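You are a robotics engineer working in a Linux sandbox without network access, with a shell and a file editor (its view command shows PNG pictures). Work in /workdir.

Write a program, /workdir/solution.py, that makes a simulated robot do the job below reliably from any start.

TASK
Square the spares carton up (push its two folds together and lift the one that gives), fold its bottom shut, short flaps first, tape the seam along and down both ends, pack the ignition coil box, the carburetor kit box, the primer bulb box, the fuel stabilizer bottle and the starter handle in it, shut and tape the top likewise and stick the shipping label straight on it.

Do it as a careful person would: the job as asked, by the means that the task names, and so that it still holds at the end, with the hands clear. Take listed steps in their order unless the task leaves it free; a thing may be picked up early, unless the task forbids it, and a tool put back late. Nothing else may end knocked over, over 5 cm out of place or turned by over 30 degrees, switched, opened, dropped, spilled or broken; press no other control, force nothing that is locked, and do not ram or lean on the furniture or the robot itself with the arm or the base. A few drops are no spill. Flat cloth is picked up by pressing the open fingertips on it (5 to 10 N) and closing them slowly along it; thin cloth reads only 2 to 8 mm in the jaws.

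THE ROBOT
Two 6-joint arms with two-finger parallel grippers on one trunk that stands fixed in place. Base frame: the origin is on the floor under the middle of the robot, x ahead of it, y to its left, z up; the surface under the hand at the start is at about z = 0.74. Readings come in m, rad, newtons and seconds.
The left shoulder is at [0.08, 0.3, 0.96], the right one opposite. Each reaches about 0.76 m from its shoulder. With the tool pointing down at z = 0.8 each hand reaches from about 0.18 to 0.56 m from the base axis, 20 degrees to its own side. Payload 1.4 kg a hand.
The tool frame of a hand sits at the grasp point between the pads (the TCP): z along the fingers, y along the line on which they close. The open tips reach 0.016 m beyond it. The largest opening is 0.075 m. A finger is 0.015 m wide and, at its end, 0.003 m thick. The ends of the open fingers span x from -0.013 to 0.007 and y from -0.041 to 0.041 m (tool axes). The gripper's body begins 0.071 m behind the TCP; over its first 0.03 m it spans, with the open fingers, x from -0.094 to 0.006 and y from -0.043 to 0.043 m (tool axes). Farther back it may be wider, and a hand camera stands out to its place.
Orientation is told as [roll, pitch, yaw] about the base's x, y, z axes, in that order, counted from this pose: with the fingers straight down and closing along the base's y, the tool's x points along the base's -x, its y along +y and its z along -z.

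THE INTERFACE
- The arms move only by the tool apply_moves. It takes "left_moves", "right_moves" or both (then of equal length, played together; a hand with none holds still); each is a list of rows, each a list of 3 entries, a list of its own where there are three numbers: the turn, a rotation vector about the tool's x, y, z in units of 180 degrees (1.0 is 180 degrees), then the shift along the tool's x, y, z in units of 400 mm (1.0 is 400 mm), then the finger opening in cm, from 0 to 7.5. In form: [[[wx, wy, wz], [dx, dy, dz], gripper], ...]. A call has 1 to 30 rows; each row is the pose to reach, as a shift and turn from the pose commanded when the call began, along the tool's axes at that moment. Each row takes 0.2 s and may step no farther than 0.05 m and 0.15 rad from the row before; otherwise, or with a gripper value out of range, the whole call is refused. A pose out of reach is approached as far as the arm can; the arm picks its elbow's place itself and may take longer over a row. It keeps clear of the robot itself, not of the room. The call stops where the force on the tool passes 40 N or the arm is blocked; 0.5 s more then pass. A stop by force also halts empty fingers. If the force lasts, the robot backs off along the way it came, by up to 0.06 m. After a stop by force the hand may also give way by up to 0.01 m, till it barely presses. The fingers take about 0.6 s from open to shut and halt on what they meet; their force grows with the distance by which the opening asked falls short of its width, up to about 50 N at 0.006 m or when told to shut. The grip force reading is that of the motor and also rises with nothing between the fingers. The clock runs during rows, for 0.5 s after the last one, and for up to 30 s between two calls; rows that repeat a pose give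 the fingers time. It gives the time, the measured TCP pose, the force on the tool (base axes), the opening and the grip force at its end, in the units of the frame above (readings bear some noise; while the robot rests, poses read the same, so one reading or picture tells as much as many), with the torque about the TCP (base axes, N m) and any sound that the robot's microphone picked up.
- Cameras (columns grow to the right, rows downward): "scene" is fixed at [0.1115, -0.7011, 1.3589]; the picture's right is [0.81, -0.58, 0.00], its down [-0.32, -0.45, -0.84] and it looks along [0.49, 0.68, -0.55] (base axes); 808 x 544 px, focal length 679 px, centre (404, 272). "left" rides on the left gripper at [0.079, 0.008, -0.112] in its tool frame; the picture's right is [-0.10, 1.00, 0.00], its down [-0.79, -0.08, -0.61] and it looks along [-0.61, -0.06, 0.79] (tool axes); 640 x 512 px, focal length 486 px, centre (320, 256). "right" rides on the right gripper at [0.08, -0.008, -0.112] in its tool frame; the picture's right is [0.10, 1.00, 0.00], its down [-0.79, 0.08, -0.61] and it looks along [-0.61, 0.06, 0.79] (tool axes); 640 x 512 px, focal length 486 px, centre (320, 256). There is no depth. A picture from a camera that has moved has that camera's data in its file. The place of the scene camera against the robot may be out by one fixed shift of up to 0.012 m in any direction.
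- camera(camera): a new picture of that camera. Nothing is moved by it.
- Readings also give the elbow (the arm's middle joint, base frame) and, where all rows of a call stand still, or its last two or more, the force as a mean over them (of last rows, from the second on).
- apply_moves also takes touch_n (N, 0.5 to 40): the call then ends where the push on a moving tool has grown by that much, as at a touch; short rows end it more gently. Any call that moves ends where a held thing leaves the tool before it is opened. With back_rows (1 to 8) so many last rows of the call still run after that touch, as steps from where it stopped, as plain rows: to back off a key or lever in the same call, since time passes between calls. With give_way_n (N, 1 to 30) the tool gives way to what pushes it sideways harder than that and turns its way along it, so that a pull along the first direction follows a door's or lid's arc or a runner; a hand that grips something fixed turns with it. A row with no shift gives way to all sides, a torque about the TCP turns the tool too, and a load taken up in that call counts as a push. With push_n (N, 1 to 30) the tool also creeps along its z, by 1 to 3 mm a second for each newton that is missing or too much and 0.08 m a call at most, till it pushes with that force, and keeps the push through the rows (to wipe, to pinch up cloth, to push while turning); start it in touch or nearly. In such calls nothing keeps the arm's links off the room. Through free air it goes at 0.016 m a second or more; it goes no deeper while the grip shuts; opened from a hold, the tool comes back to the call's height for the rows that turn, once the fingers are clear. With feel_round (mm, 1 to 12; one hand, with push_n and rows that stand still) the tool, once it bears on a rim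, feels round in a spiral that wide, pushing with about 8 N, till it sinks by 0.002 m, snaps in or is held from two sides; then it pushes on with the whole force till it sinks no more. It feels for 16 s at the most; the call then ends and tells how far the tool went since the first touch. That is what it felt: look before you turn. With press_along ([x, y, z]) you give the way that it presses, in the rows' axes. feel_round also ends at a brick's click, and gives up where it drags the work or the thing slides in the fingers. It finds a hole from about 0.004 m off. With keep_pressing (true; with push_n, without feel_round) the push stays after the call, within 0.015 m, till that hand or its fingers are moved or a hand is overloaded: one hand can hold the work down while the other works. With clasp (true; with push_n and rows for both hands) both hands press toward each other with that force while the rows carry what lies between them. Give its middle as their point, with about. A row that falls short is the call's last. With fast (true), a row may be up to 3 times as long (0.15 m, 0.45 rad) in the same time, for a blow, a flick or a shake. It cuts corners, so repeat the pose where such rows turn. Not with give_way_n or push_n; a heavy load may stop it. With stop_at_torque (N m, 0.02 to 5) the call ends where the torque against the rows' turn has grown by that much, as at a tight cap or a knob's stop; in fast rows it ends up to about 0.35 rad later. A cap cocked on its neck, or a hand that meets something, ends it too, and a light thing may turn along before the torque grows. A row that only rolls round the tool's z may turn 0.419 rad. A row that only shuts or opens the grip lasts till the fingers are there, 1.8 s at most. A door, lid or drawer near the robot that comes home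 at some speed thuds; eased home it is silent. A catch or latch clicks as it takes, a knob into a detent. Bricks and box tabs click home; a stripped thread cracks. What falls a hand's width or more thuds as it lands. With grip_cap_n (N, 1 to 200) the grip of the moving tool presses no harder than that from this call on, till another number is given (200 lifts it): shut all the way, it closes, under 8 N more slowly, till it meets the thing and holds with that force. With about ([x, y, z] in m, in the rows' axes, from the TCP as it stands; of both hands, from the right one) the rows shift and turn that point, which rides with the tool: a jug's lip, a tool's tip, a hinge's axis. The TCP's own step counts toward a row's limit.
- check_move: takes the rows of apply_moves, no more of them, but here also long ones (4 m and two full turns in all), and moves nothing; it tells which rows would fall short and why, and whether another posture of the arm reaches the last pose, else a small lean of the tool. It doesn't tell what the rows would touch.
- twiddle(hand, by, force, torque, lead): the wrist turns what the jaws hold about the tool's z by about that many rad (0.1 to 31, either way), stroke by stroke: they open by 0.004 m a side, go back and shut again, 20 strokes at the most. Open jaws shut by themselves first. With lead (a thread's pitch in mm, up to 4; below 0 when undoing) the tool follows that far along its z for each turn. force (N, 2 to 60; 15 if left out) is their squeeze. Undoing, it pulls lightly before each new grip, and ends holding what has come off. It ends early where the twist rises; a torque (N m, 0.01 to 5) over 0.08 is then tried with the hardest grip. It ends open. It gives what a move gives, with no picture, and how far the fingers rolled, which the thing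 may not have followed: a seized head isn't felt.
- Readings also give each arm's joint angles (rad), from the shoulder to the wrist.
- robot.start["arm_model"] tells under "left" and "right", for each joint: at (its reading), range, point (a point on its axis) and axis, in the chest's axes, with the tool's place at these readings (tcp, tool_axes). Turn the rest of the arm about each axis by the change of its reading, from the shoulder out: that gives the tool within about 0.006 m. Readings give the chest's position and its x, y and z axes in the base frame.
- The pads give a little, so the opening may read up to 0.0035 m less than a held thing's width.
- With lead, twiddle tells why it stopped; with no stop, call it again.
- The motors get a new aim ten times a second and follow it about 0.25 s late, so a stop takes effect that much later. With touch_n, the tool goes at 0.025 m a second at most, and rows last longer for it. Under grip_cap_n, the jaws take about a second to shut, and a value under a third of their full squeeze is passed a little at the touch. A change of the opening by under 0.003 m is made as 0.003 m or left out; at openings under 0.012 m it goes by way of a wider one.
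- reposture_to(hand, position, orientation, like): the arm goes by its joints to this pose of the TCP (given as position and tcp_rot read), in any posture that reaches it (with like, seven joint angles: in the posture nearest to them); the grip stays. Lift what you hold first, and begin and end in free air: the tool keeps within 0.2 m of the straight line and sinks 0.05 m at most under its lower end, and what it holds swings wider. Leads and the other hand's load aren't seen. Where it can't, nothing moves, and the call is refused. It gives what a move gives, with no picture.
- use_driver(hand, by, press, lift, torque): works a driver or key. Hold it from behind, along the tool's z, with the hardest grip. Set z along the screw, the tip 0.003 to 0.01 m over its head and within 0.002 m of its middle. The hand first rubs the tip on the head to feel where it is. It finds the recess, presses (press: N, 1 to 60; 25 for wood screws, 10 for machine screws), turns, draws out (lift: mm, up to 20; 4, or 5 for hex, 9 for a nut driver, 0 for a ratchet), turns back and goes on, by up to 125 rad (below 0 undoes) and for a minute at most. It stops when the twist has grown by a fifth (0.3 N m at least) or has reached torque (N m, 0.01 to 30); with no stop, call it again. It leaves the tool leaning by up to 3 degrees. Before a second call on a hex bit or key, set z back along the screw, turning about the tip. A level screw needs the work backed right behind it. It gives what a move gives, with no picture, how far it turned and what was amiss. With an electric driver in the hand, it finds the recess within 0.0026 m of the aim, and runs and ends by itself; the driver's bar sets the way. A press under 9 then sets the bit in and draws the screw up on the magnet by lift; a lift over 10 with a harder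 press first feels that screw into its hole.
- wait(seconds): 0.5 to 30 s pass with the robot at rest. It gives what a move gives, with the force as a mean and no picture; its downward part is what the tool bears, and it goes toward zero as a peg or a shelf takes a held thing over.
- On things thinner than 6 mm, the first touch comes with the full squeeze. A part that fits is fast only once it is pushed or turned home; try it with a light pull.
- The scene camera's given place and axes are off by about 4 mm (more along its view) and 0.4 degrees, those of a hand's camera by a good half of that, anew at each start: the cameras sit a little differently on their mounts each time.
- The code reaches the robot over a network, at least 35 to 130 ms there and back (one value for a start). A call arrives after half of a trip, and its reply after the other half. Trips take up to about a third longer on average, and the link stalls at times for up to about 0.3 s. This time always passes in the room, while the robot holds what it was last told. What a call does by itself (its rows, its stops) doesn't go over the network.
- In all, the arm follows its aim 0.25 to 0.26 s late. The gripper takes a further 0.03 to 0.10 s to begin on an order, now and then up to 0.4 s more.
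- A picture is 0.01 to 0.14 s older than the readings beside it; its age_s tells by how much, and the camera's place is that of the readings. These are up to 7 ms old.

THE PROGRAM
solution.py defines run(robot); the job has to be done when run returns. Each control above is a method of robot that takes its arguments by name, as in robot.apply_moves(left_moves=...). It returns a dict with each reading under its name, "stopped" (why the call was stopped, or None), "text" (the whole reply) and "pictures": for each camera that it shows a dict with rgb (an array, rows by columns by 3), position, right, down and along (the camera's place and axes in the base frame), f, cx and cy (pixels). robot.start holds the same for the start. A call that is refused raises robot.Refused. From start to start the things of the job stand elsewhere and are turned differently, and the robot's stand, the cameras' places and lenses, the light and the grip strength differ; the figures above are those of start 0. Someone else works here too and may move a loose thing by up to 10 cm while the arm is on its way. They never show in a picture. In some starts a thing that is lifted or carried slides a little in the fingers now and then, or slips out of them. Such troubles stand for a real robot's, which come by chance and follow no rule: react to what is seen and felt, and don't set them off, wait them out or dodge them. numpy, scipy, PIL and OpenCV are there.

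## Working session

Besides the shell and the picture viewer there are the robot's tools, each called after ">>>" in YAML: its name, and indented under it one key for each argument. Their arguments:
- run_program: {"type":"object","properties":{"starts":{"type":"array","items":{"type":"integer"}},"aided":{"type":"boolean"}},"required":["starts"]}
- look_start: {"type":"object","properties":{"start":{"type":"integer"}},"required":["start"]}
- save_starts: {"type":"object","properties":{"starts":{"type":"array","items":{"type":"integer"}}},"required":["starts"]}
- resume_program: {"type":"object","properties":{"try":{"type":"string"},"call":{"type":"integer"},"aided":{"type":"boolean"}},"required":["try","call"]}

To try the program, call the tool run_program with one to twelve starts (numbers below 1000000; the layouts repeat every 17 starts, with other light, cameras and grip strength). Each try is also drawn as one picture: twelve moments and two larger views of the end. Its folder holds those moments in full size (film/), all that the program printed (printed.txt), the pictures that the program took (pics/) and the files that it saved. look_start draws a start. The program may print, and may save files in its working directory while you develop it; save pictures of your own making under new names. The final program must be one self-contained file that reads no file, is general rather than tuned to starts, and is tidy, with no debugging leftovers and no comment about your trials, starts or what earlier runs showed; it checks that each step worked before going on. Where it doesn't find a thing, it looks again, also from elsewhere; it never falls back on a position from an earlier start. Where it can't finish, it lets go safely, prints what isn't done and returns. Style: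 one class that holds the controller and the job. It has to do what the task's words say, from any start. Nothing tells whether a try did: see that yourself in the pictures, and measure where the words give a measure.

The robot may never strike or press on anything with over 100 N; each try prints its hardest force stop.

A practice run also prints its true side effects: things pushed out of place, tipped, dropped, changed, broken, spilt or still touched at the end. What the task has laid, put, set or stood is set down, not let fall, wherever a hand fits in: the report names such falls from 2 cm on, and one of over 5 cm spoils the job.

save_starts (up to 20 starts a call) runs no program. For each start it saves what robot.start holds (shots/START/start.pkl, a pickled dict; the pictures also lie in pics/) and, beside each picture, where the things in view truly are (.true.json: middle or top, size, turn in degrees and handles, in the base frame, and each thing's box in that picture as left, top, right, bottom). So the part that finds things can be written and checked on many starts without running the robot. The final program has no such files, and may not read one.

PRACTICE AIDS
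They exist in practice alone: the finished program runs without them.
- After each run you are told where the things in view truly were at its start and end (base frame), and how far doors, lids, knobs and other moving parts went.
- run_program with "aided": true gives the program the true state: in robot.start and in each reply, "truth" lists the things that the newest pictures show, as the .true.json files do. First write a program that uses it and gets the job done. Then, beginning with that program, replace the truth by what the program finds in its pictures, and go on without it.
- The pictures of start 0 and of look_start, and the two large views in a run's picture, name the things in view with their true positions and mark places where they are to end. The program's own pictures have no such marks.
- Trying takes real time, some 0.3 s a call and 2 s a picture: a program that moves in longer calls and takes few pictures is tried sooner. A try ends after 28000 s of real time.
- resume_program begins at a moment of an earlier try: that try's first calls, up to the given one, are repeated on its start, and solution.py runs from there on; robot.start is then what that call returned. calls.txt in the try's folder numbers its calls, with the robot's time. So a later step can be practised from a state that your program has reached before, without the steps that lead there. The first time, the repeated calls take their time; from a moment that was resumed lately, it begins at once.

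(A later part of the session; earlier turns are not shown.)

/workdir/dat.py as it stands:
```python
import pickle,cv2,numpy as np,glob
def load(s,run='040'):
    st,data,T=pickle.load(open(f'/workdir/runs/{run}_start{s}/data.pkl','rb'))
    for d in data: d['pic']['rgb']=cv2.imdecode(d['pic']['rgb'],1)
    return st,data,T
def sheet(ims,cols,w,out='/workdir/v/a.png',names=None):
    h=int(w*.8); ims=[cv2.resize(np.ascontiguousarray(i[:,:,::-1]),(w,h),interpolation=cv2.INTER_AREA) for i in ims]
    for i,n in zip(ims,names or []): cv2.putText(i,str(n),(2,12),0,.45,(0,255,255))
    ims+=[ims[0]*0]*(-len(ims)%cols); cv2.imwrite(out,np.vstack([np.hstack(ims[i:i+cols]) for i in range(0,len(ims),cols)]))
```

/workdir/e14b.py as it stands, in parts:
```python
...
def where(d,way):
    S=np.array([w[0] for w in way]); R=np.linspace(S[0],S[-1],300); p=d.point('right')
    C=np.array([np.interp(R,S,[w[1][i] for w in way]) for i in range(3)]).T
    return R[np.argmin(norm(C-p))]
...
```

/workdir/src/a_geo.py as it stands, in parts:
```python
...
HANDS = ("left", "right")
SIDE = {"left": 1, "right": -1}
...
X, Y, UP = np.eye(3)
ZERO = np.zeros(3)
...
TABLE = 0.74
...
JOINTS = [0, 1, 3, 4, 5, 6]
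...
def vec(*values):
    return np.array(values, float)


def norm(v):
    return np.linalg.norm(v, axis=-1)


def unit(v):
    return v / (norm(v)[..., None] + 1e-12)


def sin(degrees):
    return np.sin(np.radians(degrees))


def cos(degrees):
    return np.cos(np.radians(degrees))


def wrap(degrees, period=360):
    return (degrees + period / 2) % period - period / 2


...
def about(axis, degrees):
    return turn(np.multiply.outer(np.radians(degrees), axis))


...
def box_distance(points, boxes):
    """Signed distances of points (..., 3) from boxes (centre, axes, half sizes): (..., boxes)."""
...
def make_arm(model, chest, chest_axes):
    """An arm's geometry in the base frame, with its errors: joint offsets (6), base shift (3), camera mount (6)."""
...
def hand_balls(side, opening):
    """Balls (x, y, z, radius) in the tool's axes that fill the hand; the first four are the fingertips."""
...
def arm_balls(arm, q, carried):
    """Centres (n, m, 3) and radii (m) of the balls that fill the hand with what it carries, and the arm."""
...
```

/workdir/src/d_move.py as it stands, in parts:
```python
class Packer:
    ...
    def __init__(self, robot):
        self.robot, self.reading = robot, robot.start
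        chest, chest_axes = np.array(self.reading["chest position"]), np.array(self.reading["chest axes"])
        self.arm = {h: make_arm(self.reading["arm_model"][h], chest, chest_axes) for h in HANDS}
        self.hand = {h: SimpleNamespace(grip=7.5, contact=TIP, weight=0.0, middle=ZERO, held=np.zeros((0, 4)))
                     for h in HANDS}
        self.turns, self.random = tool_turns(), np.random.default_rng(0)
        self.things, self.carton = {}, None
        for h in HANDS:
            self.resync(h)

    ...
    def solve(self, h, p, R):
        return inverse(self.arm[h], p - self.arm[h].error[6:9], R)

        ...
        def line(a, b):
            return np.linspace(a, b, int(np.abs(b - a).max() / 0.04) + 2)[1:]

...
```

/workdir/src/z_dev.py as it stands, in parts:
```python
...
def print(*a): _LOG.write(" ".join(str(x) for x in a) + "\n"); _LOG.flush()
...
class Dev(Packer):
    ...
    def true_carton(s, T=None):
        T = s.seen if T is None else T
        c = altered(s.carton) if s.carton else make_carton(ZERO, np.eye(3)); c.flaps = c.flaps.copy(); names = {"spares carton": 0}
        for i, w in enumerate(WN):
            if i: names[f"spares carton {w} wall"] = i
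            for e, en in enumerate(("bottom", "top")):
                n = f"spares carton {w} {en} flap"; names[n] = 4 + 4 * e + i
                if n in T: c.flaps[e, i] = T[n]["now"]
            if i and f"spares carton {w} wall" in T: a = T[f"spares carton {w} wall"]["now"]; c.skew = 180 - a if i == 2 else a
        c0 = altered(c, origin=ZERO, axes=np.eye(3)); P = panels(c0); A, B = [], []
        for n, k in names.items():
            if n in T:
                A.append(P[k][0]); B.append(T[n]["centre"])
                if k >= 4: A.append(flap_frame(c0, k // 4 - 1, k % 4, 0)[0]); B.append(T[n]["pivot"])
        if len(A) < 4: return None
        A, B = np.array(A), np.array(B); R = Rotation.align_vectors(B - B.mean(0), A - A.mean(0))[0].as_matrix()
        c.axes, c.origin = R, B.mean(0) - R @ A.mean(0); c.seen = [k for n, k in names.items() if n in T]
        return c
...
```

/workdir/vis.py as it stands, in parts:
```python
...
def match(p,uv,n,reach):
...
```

View /workdir/v/a.png

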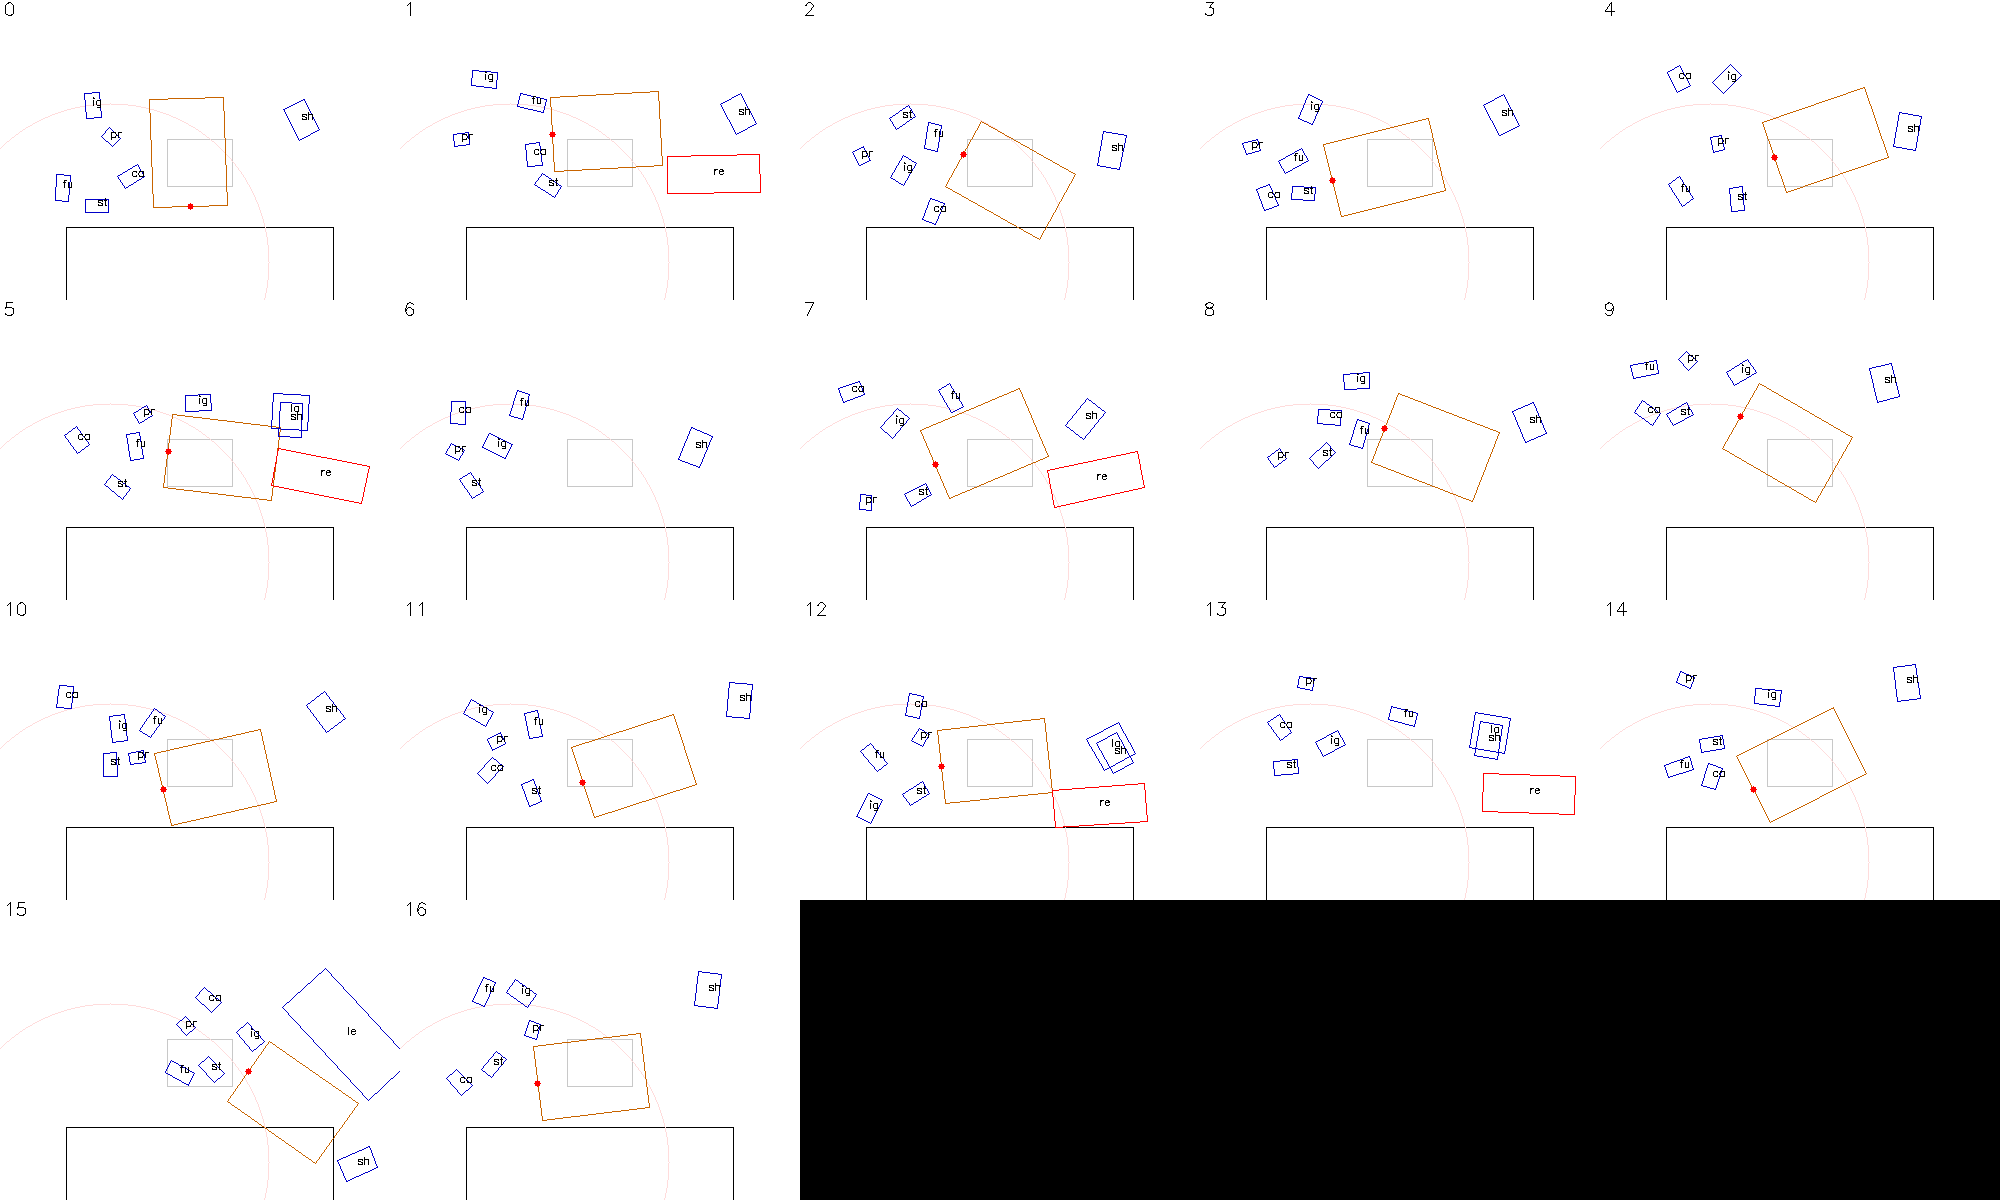

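```bash
cd /workdir && cat > p2.py <<'EOF'
from dat import *
np.set_printoptions(precision=2,suppress=True,linewidth=200)
def uvl(rgb):
    f=np.log(cv2.GaussianBlur(rgb.astype('f4'),(0,0),1)+8); return np.stack([f[...,0]-f[...,1],f[...,2]-f[...,1],f.mean(2)],-1)
plot=np.full((2,700,900,3),255,'u1'); cols={'igni':(255,0,0),'carb':(0,160,0),'prim':(0,140,255),'fuel':(0,0,200),'star':(0,0,0),'card':(60,110,150),'red ':(200,0,200),'labe':(120,120,0),'ship':(180,180,180),'leaf':(255,200,120),'table':(120,255,120)}
rng=np.random.default_rng(0)
for s in (0,1,5,9,13,15):
    st,data,T=load(s); per={}
    for d in data:
        p=d['pic']; m=uvl(p['rgb']); H,W=m.shape[:2]; v,u=np.mgrid[:H,:W]
        ray=np.array(p['along'])+((u-p['cx'])/p['f'])[...,None]*np.array(p['right'])+((v-p['cy'])/p['f'])[...,None]*np.array(p['down'])
        P=np.array(p['position'])+ray*((.74-p['position'][2])/ray[...,2])[...,None]
        if s==15: P=np.stack([.707*(P[...,0]-P[...,1]),.707*(P[...,0]+P[...,1])],-1)
        free=(v<170)|(d['cam']=='scene')|((abs(u-320)<70)&(v<380))
        on=(P[...,0]>.25)&(P[...,0]<.65)&(abs(P[...,1])<.52)&free&(ray[...,2]<0)
        for t in d['truth']:
            b=[int(x) for x in t['box']] if 'box' in t else [int(x) for x in [v_ for k,v_ in t.items() if 'box' in k][0]]; t['b']=b
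            on[max(b[1]-8,0):b[3]+8,max(b[0]-8,0):b[2]+8]=False
        if on.sum()>3000: d['tab']=np.median(m[on],0); per.setdefault(d['cam'],[]).append(d['tab']); d['on']=on
        d['m']=m; d['free']=free
    for c,x in per.items(): print(s,c,np.median(x,0),np.min(x,0),np.max(x,0))
    for d in data:
        if 'tab' not in d: continue
        m=d['m']-np.r_[np.median(per[d['cam']],0)[:2],d['tab'][2]]; sets=[('table',m[d['on']],40)]
        for t in d['truth']:
            k='card' if t['name']=='spares carton' else t['name'][:4]; b=t['b']; w,h=b[2]-b[0],b[3]-b[1]
            if k in cols:
                sl=np.s_[max(b[1]+h//3,0):b[3]-h//3,max(b[0]+w//3,0):b[2]-w//3]; sets.append((k,m[sl][d['free'][sl]],25))
        for k,x,n in sets:
            if len(x):
                for a in x[rng.integers(len(x),size=n)]:
                    cv2.circle(plot[0],(int(400+300*a[0]),int(300-300*a[1])),1,cols[k],-1); cv2.circle(plot[1],(int(400+300*a[0]),int(250-200*a[2])),1,cols[k],-1)
for i,(k,c) in enumerate(cols.items()): cv2.putText(plot[0],k,(5,15+15*i),0,.5,c)
for g in np.arange(-1,1.6,.5): 
    for j in (0,1): cv2.line(plot[j],(int(400+300*g),0),(int(400+300*g),700),(210,210,210)); y=int(300-300*g) if j==0 else int(250+200*g); cv2.line(plot[j],(0,y),(900,y),(210,210,210))
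cv2.imwrite('v/a.png',np.hstack(plot))
EOF
python3 p2.py
```

```text
Traceback (most recent call last):
  File "/workdir/p2.py", line 17, in <module>
    b=[int(x) for x in t['box']] if 'box' in t else [int(x) for x in [v_ for k,v_ in t.items() if 'box' in k][0]]; t['b']=b
                                                                     ~~~~~~~~~~~~~~~~~~~~~~~~~~~~~~~~~~~~~~~~^^^
IndexError: list index out of range
```

```bash
cd /workdir && python3 -c "
from dat import *
st,data,T=load(5); print(data[20]['truth'][:2]); print(data[20]['pic'].keys()); print(data[20]['reading'].keys())
for n,t in T.items():
    if 'flap' not in n and 'wall' not in n: print(t)
"; head -c 500 shots/5/pics/*scene.true.json
```

```text
[{'name': 'spares carton', 'centre': [0.417, 0.001, 0.742], 'size': [0.21, 0.096, 0.004], 'yaw': -97.0, 'tilt': 0, 'foot_top_z': [0.74, 0.743]}, {'name': 'ignition coil box', 'centre': [0.59, 0.006, 0.758], 'size': [0.085, 0.052, 0.036], 'yaw': 93.0, 'tilt': 0, 'foot_top_z': [0.74, 0.776]}]
dict_keys(['position', 'right', 'down', 'along', 'f', 'cx', 'cy', 'age_s', 'rgb'])
dict_keys(['stopped', 'text', 't', 'left_position', 'left_tcp_rot', 'left_ft_force', 'left_wrist_torque', 'left_width', 'left_grasp_force', 'left_joint angles', 'left_elbow', 'right_position', 'right_tcp_rot', 'right_ft_force', 'right_wrist_torque', 'right_width', 'right_grasp_force', 'right_joint angles', 'right_elbow', "left joints allow a turn about the tool's z of", 'chest position', 'chest axes'])
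{'name': 'spares carton', 'centre': [0.417, 0.001, 0.742], 'size': [0.21, 0.096, 0.004], 'yaw': -97.0, 'tilt': 0, 'foot_top_z': [0.74, 0.743]}
{'name': 'ignition coil box', 'centre': [0.59, 0.006, 0.758], 'size': [0.085, 0.052, 0.036], 'yaw': 93.0, 'tilt': 0, 'foot_top_z': [0.74, 0.776]}
{'name': 'spares carton inside', 'top': [0.375, 0.007, 0.818], 'size': [0.198, 0.138], 'yaw': -97.0}
{'name': 'carburetor kit box', 'centre': [0.467, 0.41, 0.752], 'size': [0.075, 0.048, 0.024], 'yaw': 36.0, 'tilt': 0, 'foot_top_z': [0.74, 0.764]}
{'name': 'primer bulb box', 'centre': [0.552, 0.189, 0.756], 'size': [0.05, 0.04, 0.032], 'yaw': -59.0, 'tilt': 0, 'foot_top_z': [0.74, 0.772]}
{'name': 'fuel stabilizer bottle', 'centre': [0.445, 0.216, 0.753], 'size': [0.088, 0.044, 0.026], 'yaw': -170.0, 'tilt': 0, 'foot_top_z': [0.74, 0.766]}
{'name': 'starter handle', 'centre': [0.311, 0.275, 0.75], 'size': [0.078, 0.044, 0.02], 'yaw': 52.0, 'tilt': 0, 'foot_top_z': [0.74, 0.76]}
{'name': 'shipping label', 'centre': [0.534, -0.302, 0.815], 'size': [0.076, 0.114, 0.0], 'yaw': -93.0, 'tilt': 0, 'foot_top_z': [0.814, 0.816]}
{'name': 'red tape gun', 'centre': [0.347, -0.401, 0.769], 'size': [0.307, 0.125, 0.058], 'yaw': 79.0, 'tilt': 0, 'foot_top_z': [0.74, 0.798], 'handles': [[0.347, -0.496, 0.769]]}
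{'name': 'label feeder', 'centre': [0.56, -0.303, 0.777], 'size': [0.12, 0.118, 0.075], 'yaw': -93.0, 'tilt': 0, 'foot_top_z': [0.74, 0.815]}
{'name': 'leaflet', 'centre': [0.737, -0.039, 0.873], 'size': [0.42, 0.193, 0.265], 'yaw': -90.0, 'tilt': 0, 'foot_top_z': [0.74, 1.005]}
{"time_s": 0.0, "things": [{"name": "spares carton", "centre": [0.417, 0.001, 0.742], "size": [0.21, 0.096, 0.004], "yaw": -97.0, "tilt": 0, "foot_top_z": [0.74, 0.743], "box": [489, 286, 538, 303]}, {"name": "ignition coil box", "centre": [0.59, 0.006, 0.758], "size": [0.085, 0.052, 0.036], "yaw": 93.0, "tilt": 0, "foot_top_z": [0.74, 0.776], "box": [439, 233, 484, 268]}, {"name": "spares carton inside", "top": [0.375, 0.007, 0.818], "size": [0.198, 0.138], "yaw": -97.0}, {"name": "carburetor k
```

```bash
cd /workdir && python3 - <<'EOF'
s=open('p2.py').read()
a=s.index("        for t in d['truth']:\n            b=[int"); b=s.index("        if on.sum()")
s=s[:a]+'''        d['truth']=[t for t in T.values() if 'centre' in t and 'size' in t and 'flap' not in t['name'] and 'wall' not in t['name']]
        for t in list(d['truth']):
            a=np.radians(t['yaw']); R=np.array([[np.cos(a),-np.sin(a),0],[np.sin(a),np.cos(a),0],[0,0,1]]); sz=np.array(t['size']); c=np.array(t['centre'])
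            if t['name']=='spares carton': sz=np.array([.36,.25,.01]); c=c+.075*R[:,0]
            X=c+(np.array([[i,j,k] for i in(-1,1) for j in(-1,1) for k in(-1,1)])*sz/2)@R.T-p['position']; z=X@p['along']
            if z.min()<.05: d['truth'].remove(t); continue
            uv=np.c_[p['cx']+p['f']*(X@p['right'])/z,p['cy']+p['f']*(X@p['down'])/z]; b=np.r_[uv.min(0),uv.max(0)].astype(int)
            d['truth'][d['truth'].index(t)]=dict(t,b=b)
            on[max(b[1]-20,0):max(b[3]+20,0),max(b[0]-20,0):max(b[2]+20,0)]=False
'''+s[b:]
s=s.replace("np.s_[max(b[1]+h//3,0):b[3]-h//3,max(b[0]+w//3,0):b[2]-w//3]","np.s_[max(b[1]+h//3,0):max(b[3]-h//3,0),max(b[0]+w//3,0):max(b[2]-w//3,0)]")
open('p2.py','w').write(s)
EOF
python3 p2.py
```

```text
0 scene [-0.1  -0.06  5.16] [-0.1  -0.06  5.16] [-0.1  -0.06  5.16]
0 left [-0.03 -0.12  5.19] [-0.04 -0.13  4.91] [-0.01 -0.1   5.41]
0 right [-0.07 -0.07  5.16] [-0.08 -0.07  5.14] [-0.06 -0.07  5.43]
1 scene [ 0.   -0.12  5.1 ] [ 0.   -0.12  5.1 ] [ 0.   -0.12  5.1 ]
1 left [-0.05 -0.11  5.01] [-0.06 -0.13  4.67] [-0.03 -0.1   5.22]
1 right [-0.01 -0.11  5.13] [-0.01 -0.11  5.08] [ 0.   -0.1   5.24]
5 scene [-0.06 -0.07  5.09] [-0.06 -0.07  5.09] [-0.06 -0.07  5.09]
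5 left [-0.08 -0.06  5.07] [-0.08 -0.07  4.89] [-0.06 -0.05  5.21]
5 right [-0.09 -0.06  5.07] [-0.09 -0.07  4.9 ] [-0.07 -0.06  5.26]
9 scene [-0.1  -0.04  5.15] [-0.1  -0.04  5.15] [-0.1  -0.04  5.15]
9 left [-0.07 -0.07  5.04] [-0.07 -0.08  4.83] [-0.07 -0.06  5.15]
9 right [-0.08 -0.06  5.06] [-0.09 -0.06  4.9 ] [-0.02 -0.06  5.25]
13 scene [-0.11 -0.07  5.19] [-0.11 -0.07  5.19] [-0.11 -0.07  5.19]
13 left [-0.08 -0.09  5.  ] [-0.09 -0.1   4.85] [-0.08 -0.07  5.18]
13 right [-0.06 -0.08  5.06] [-0.07 -0.09  5.02] [-0.06 -0.08  5.16]
15 scene [-0.07 -0.08  5.07] [-0.07 -0.08  5.07] [-0.07 -0.08  5.07]
15 left [-0.03 -0.09  4.71] [-0.03 -0.09  3.43] [ 0.13 -0.03  4.93]
15 right [-0.01 -0.04  4.89] [-0.08 -0.07  4.65] [0.03 0.04 5.27]
```

View /workdir/v/a.png

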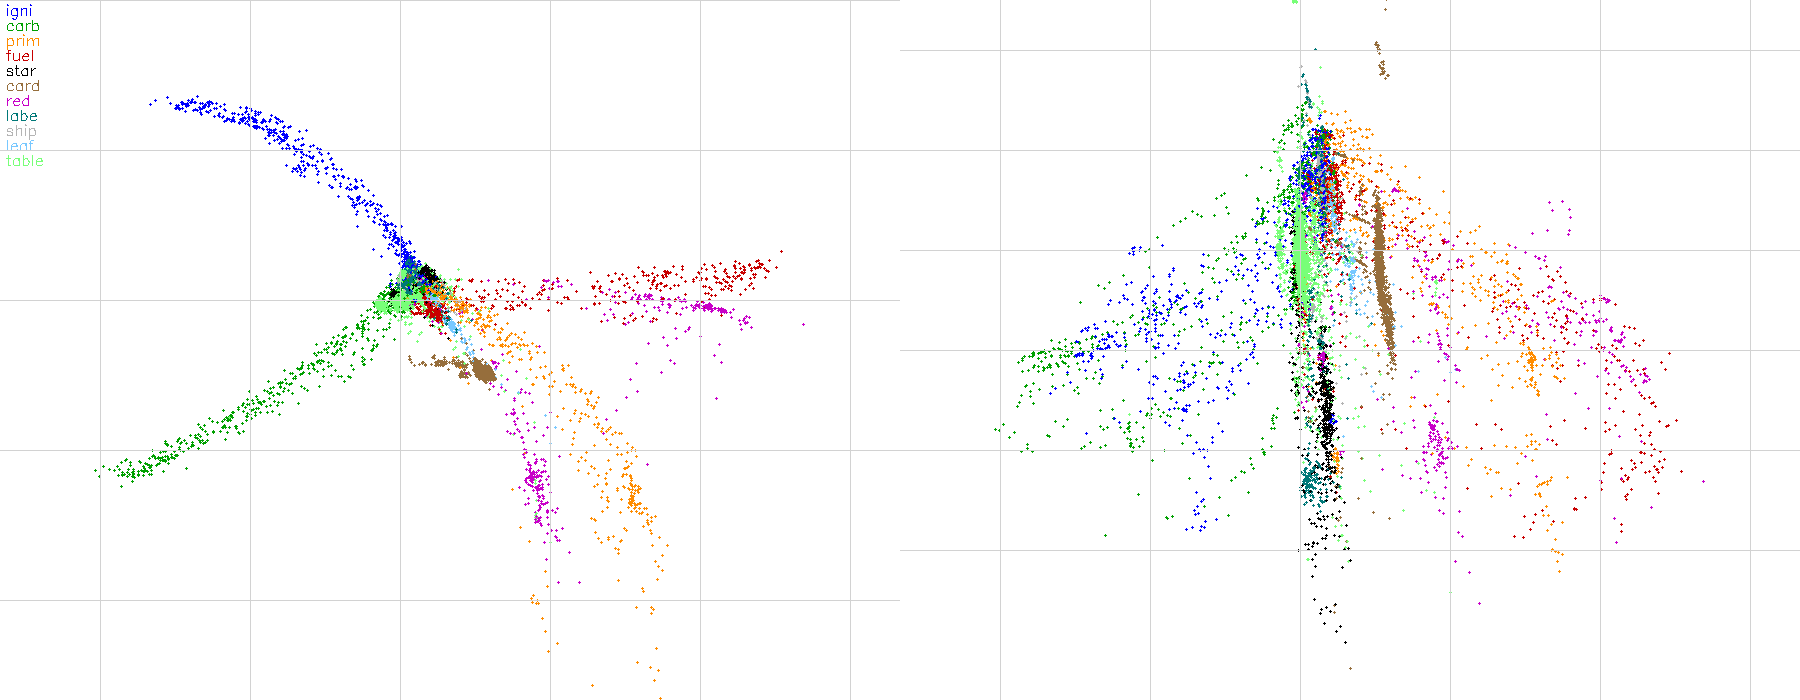

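```bash
cd /workdir && cat > src/c_see.py <<'EOF'


# ---------------------------------------------------------------- pictures

# A tint is log(red / green) + i log(blue / green). Colours: the hue, seen from the table's tint, and the
# strengths between which a pixel comes to count.
TABLE_TINT, GREY_TINT = -0.06 - 0.08j, 0.08 + 0.09j
COLOURS = {"blue": (130, 0.1, 0.4), "green": (-150, 0.12, 0.4), "red": (0, 0.25, 0.6), "orange": (-47, 0.5, 0.75),
           "card": (-41, 0.03, 0.36)}
CAMERA_SPREAD = {h: np.r_[np.full(6, 0.02), np.full(3, 0.01), np.full(3, 0.002), np.full(3, 0.004)] for h in HANDS}
CAMERA_SPREAD["scene"] = np.r_[np.full(3, 0.007), np.full(3, 0.006)]


def ramp(value, low, high):
    return np.clip((value - low) / (high - low), 0, 1)


def project(picture, points):
    """The pixels (..., 2) of points (..., 3), and their depths."""
    local = (points - picture.eye) @ picture.axes
    return picture.centre + picture.focal * local[..., :2] / np.maximum(local[..., 2:], 0.01), local[..., 2]


def on_plane(picture, pixels, height):
    """Where the rays through pixels (n, 2) come down to this height."""
    rays = np.c_[(pixels - picture.centre) / picture.focal, np.ones(len(pixels))] @ picture.axes.T
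    return picture.eye + rays * ((height - picture.eye[2]) / np.minimum(rays[:, 2], -0.01))[:, None]


def blocked(eye, points, boxes, reach=np.inf):
    """Whether the rays from the eye through the points meet a box within reach (1 is as far as the point)."""
    centre, axes, half = (np.array(part) for part in zip(*boxes))
    start = np.einsum("...bi,bij->...bj", eye[..., None, :] - centre, axes)
    rays = np.einsum("ni,bij->nbj", points - eye, axes) + 1e-12
    a, b = (-half - start) / rays, (half - start) / rays
    near, far = np.minimum(a, b).max(2), np.maximum(a, b).min(2)
    return ((near < far) & (far > 0) & (near < reach)).any(1)


def develop(picture, rgb, balls):
    """Gives a picture its tint and light, both as against the table's, and leaves out what the balls cover."""
    logs = np.log(cv2.GaussianBlur(rgb.astype(np.float32), (0, 0), 0.9) + 8)
    tint, light = logs[..., 0] - logs[..., 1] + 1j * (logs[..., 2] - logs[..., 1]), logs.mean(2)
    cover = np.zeros(light.shape, np.uint8)
    around = 0.6 * np.array(list(product((-1, 0, 1), repeat=3)))
    for centre, radius in balls:
        pixels, depth = project(picture, centre + unit(around) * radius)
        if depth.min() > 0.01:
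            cv2.fillConvexPoly(cover, cv2.convexHull(np.clip(pixels, -3000, 3000).astype(np.int32)), 1)
    pixels = np.argwhere(cover[::8, ::8] == 0) * 8
    places = on_plane(picture, pixels[:, ::-1], TABLE)
    some, table = tint[tuple(pixels[(places[:, 0] > 0.22) & (norm(places[:, :2]) < 0.8)].T)], TABLE_TINT
    for _ in range(6):
        weights = np.exp(-np.abs(some - table) ** 2 / 0.0025)
        table = ((weights * some).sum() + 20 * TABLE_TINT) / (weights.sum() + 20)
    tint = (tint - table).astype(np.complex64)
    bare = (np.exp(-np.abs(tint) ** 2 / 0.002) * (1 - cover) * (light > 4.2))[::8, ::8] + 1e-6
    usual = (bare * light[::8, ::8]).sum() / bare.sum()
    local = (cv2.GaussianBlur(bare * light[::8, ::8], (0, 0), 3) + 0.01 * usual) / (cv2.GaussianBlur(bare, (0, 0), 3) + 0.01)
    picture.tint, picture.cover, picture.maps = tint, cover > 0, {}
    picture.light = light - cv2.resize(local.astype(np.float32), light.shape[::-1])


def likeness(picture, colours):
    """How much each pixel looks like one of these colours, from 0 to 1; nan where it is covered."""
    if colours not in picture.maps:
        tint, light, maps = picture.tint, picture.light, []
        pale = ramp(np.abs(tint - 0.8 * GREY_TINT), 0.28, 0.18)
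        grey = ramp((tint * np.conj(GREY_TINT)).real / abs(GREY_TINT) ** 2, 0.2, 0.8)
        for colour in colours.split():
            if colour in COLOURS:
                hue, low, high = COLOURS[colour]
                maps.append(ramp(np.abs(tint), low, high) * ramp(np.abs(wrap(np.angle(tint, deg=True) - hue)), 36, 20))
            else:
                maps.append(pale * {"grey": grey, "white": ramp(light, 0.06, 0.26), "dark": grey * ramp(light, -0.2, -0.55)}[colour])
        picture.maps[colours] = np.where(picture.cover, np.nan, np.max(maps, 0)).astype(np.float32)
    return picture.maps[colours]


def sample(image, pixels):
    """An image's values at pixels (n, m, 2); nan outside it."""
    pixels = np.clip(pixels, -9, 9999).astype(np.float32) - 0.5
    return cv2.remap(image, pixels, None, cv2.INTER_LINEAR, borderValue=np.nan)


def box_points(boxes, which, places):
    centre, axes, half = (np.array(part)[which] for part in zip(*boxes))
    return centre + np.einsum("nij,nj->ni", axes, places * half)


def outline(picture, boxes):
    """Points on the outline of boxes: the box, the place in it (-1 to 1 each way), the pixel and the outward normal."""
    which, places, ways = [], [], []
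    for i, (centre, axes, half) in enumerate(boxes):
        eye, step = (picture.eye - centre) @ axes, 9 * norm(picture.eye - centre) / picture.focal
        for a, b, c in product(range(3), (-1, 1), (-1, 1)):
            count = int(2 * half[a] / step + 0.5)
            if count and (b * eye[a - 1] > half[a - 1]) != (c * eye[a - 2] > half[a - 2]):
                edge = np.zeros((count, 3))
                edge[:, a], edge[:, a - 1], edge[:, a - 2] = (2 * np.arange(count) + 1) / count - 1, b, c
                which, places, ways = which + [i] * count, places + list(edge), ways + [axes[:, a]] * count
    which, places, ways = np.array(which, int), np.reshape(places, (-1, 3)), np.reshape(ways, (-1, 3))
    points = box_points(boxes, which, places)
    pixels, depth = project(picture, points)
    out = unit(np.cross(ways, points - picture.eye))
    out *= (np.sign((out * (points - box_points(boxes, which, 0))).sum(1)) * depth / picture.focal)[:, None]
    keep = (depth > 0.04) & ~blocked(picture.eye, points + 0.3 * out, boxes) & ~blocked(picture.eye, points + 5 * out, boxes)
    keep &= (np.abs(pixels - picture.centre) < picture.centre - 4).all(1)
    return which[keep], places[keep], pixels[keep], unit(out[keep] @ picture.axes[:, :2])


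def find_edges(image, pixels, normals, reach):
    """How far along the normals the image steps down (nan where it doesn't), and which points can be seen at all."""
    steps = np.arange(-reach - 5, reach + 5.1, 0.5)
    profiles = sample(image, pixels[:, None] + normals[:, None] * steps[:, None])
    drop = np.nan_to_num(np.lib.stride_tricks.sliding_window_view(profiles, 21, 1) @ EDGE, nan=-1)
    best = (drop - 0.25 * np.abs(steps[10:-10]) / reach).argmax(1)
    found = drop[np.arange(len(best)), best] > 0.35
    return np.where(found, steps[10:-10][best], np.nan), ~np.isnan(profiles[:, len(steps) // 2 - 10:len(steps) // 2 + 11]).any(1)


EDGE = np.r_[np.linspace(0.04, 0.16, 10), 0, -np.linspace(0.16, 0.04, 10)]


def fit(build, guess, spread, pictures, reaches, place_cameras=None):
    """Fits a model to the edges in pictures. build(values) gives its parts as (boxes, colours); reaches are in metres.

    Gives the values, the share of the outline in sight that lies on an edge, and that outline's length in points."""
    values = np.array(guess, float)
    for reach in (*reaches, None):
        matches, good, seen = [], 0, 0
        if place_cameras:
            place_cameras(values)
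        for (k, (boxes, colours)), picture in product(enumerate(build(values)), pictures):
            which, places, pixels, normals = outline(picture, boxes)
            if len(which):
                scale = picture.focal / norm(boxes[0][0] - picture.eye)
                far = max(3, round((reach or 0.006) * scale))
                offsets, visible = find_edges(likeness(picture, colours), pixels, normals, far)
                ok = ~np.isnan(offsets)
                good, seen = good + (visible & (np.abs(offsets) < max(2, 0.003 * scale))).sum(), seen + visible.sum()
                targets = (pixels * normals).sum(1) + offsets
                matches.append((k, picture, which[ok], places[ok], normals[ok], targets[ok], np.full(ok.sum(), far / 4)))
        if reach is None or not matches:
            return values, good / max(seen, 1), seen

        def misses(trial):
            if place_cameras:
                place_cameras(trial)
            parts = build(trial)
            return np.concatenate([(project(picture, box_points(parts[k][0], which, places))[0] * normals).sum(1) - targets
                                   for k, picture, which, places, normals, targets, _ in matches])

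        miss, scales = misses(values), np.concatenate([match[-1] for match in matches])
        slopes = np.stack([misses(values + 1e-3 * step) - miss for step in np.diag(spread)], 1) * 1e3
        change, prior = np.zeros(len(values)), (values - guess) / spread
        for _ in range(8):
            weighted = slopes.T / (1 + ((miss + slopes @ change) / scales) ** 2) / np.maximum(2 * scales, 3) ** 2
            change = -np.linalg.solve(weighted @ slopes + np.eye(len(values)), weighted @ miss + prior)
        values = values + change * spread


def search(parts, key, pictures, random, near=None):
    """The likeliest poses (x, y, heading) on the table of a thing with these parts, part of which has the key colour."""
    marks = []
    for boxes, colours in parts:
        inside = box_points(boxes, random.integers(len(boxes), size=40), random.uniform(-0.85, 0.85, (40, 3)))
        size = np.ptp(inside, axis=0)
        width = 0.012 + 0.06 * size.max()
        ring = random.uniform(inside.min(0) - 2 * width * (1 - UP), inside.max(0) + 2 * width * (1 - UP), (1500, 3))
        ring = ring[np.abs(box_distance(ring, boxes).min(1) - width) < width / 2][:40]
        marks += [(inside, colours, 1 / 40), (ring, colours, -1 / len(ring))]
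    marks.append((marks[0][0], key, 0.5 / 40))

    def scores(poses):
        total, axes = np.zeros(len(poses)), about(UP, poses[:, 2]).transpose(0, 2, 1)
        for points, colours, weight in marks:
            world = points @ axes + np.c_[poses[:, :2], np.full(len(poses), TABLE)][:, None]
            seen = np.array([sample(likeness(picture, colours), project(picture, world)[0]) for picture in pictures])
            total += weight * ((np.nansum(seen, 0) + 0.05) / ((~np.isnan(seen)).sum(0) + 0.15)).sum(1)
        return total

    seeds = []
    for picture in pictures:
        pixels = np.argwhere(likeness(picture, key)[::3, ::3] > 0.7)[:, ::-1] * 3.0
        seeds.append(on_plane(picture, pixels, TABLE + marks[0][0][:, 2].mean())[:, :2])
    seeds = np.concatenate(seeds)
    seeds = seeds[(norm(seeds) < 1.05) & (seeds[:, 0] > -0.35) if near is None else norm(seeds - near[:2]) < 0.3]
    if not len(seeds):
        return []
    seeds = np.unique(np.round(seeds / width), axis=0) * width
    turns = random.uniform(0, 360, 2500)
    offsets = np.einsum("nij,nj->ni", about(UP, turns), marks[0][0][random.integers(40, size=2500)])[:, :2]
    poses = np.c_[seeds[random.integers(len(seeds), size=2500)] - offsets * random.uniform(0.3, 1, (2500, 1)), turns]
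    for spread, count in ((1, 16), (0.6, 10), (0.3, 6), (0, 4)):
        ranked, poses = poses[np.argsort(-scores(poses))], []
        while len(ranked) and len(poses) < count:
            poses.append(ranked[0])
            ranked = ranked[(norm(ranked[:, :2] - ranked[0, :2]) > 1.5 * width) | (np.abs(wrap(ranked[:, 2] - ranked[0, 2])) > 30)]
        if spread:
            poses = (np.array(poses)[:, None] + np.r_[[ZERO], spread * random.normal(0, (width, width, 15), (50, 3))]).reshape(-1, 3)
    return list(zip(poses, scores(np.array(poses))))
EOF
cat > p3.py <<'EOF'
"""offline perception harness"""
import glob,sys,time
from dat import *
exec(''.join(open(f).read() for f in sorted(glob.glob('/workdir/src/[a-c]_*.py'))))
np.set_printoptions(precision=3,suppress=True,linewidth=200)
def setup(s):
    st,data,T=load(s); arms={h:make_arm(st['arm_model'][h],np.array(st['chest position']),np.array(st['chest axes'])) for h in HANDS}
    pics=[]
    for d in data:
        p=d['pic']; r=d['reading']; pic=SimpleNamespace(source=d['cam'],tag=d['tag'],eye=np.array(p['position']),axes=np.array([p['right'],p['down'],p['along']]).T,focal=p['f'],centre=vec(p['cx'],p['cy']),rgb=p['rgb'])
        balls=[]
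        for h in HANDS:
            c,rad=arm_balls(arms[h],np.array(r[h+'_joint angles'])[JOINTS],hand_balls(SIDE[h],100*r[h+'_width']))
            balls+=list(zip(c[0],rad+(.004 if h==d['cam'] else .015)))
        develop(pic,p['rgb'],balls); pics.append(pic)
    return st,data,T,arms,pics
if __name__=='__main__':
    ims=[]
    for s,ii in ((0,(0,1,20,31)),(1,(0,17,20,31)),(5,(10,19,29,30))):
        t=time.time(); st,data,T,arms,pics=setup(s); print(time.time()-t)
        for i in ii:
            p=pics[i]; g=lambda c:np.nan_to_num(likeness(p,c),nan=.25)
            ims+=[p.rgb,(255*np.stack([g('red orange'),g('grey white'),g('blue green dark')],-1)).astype('u1')]
    sheet(ims,6,320)
EOF
python3 p3.py
```

```text
1.0118961334228516
0.9561917781829834
0.669999361038208
```

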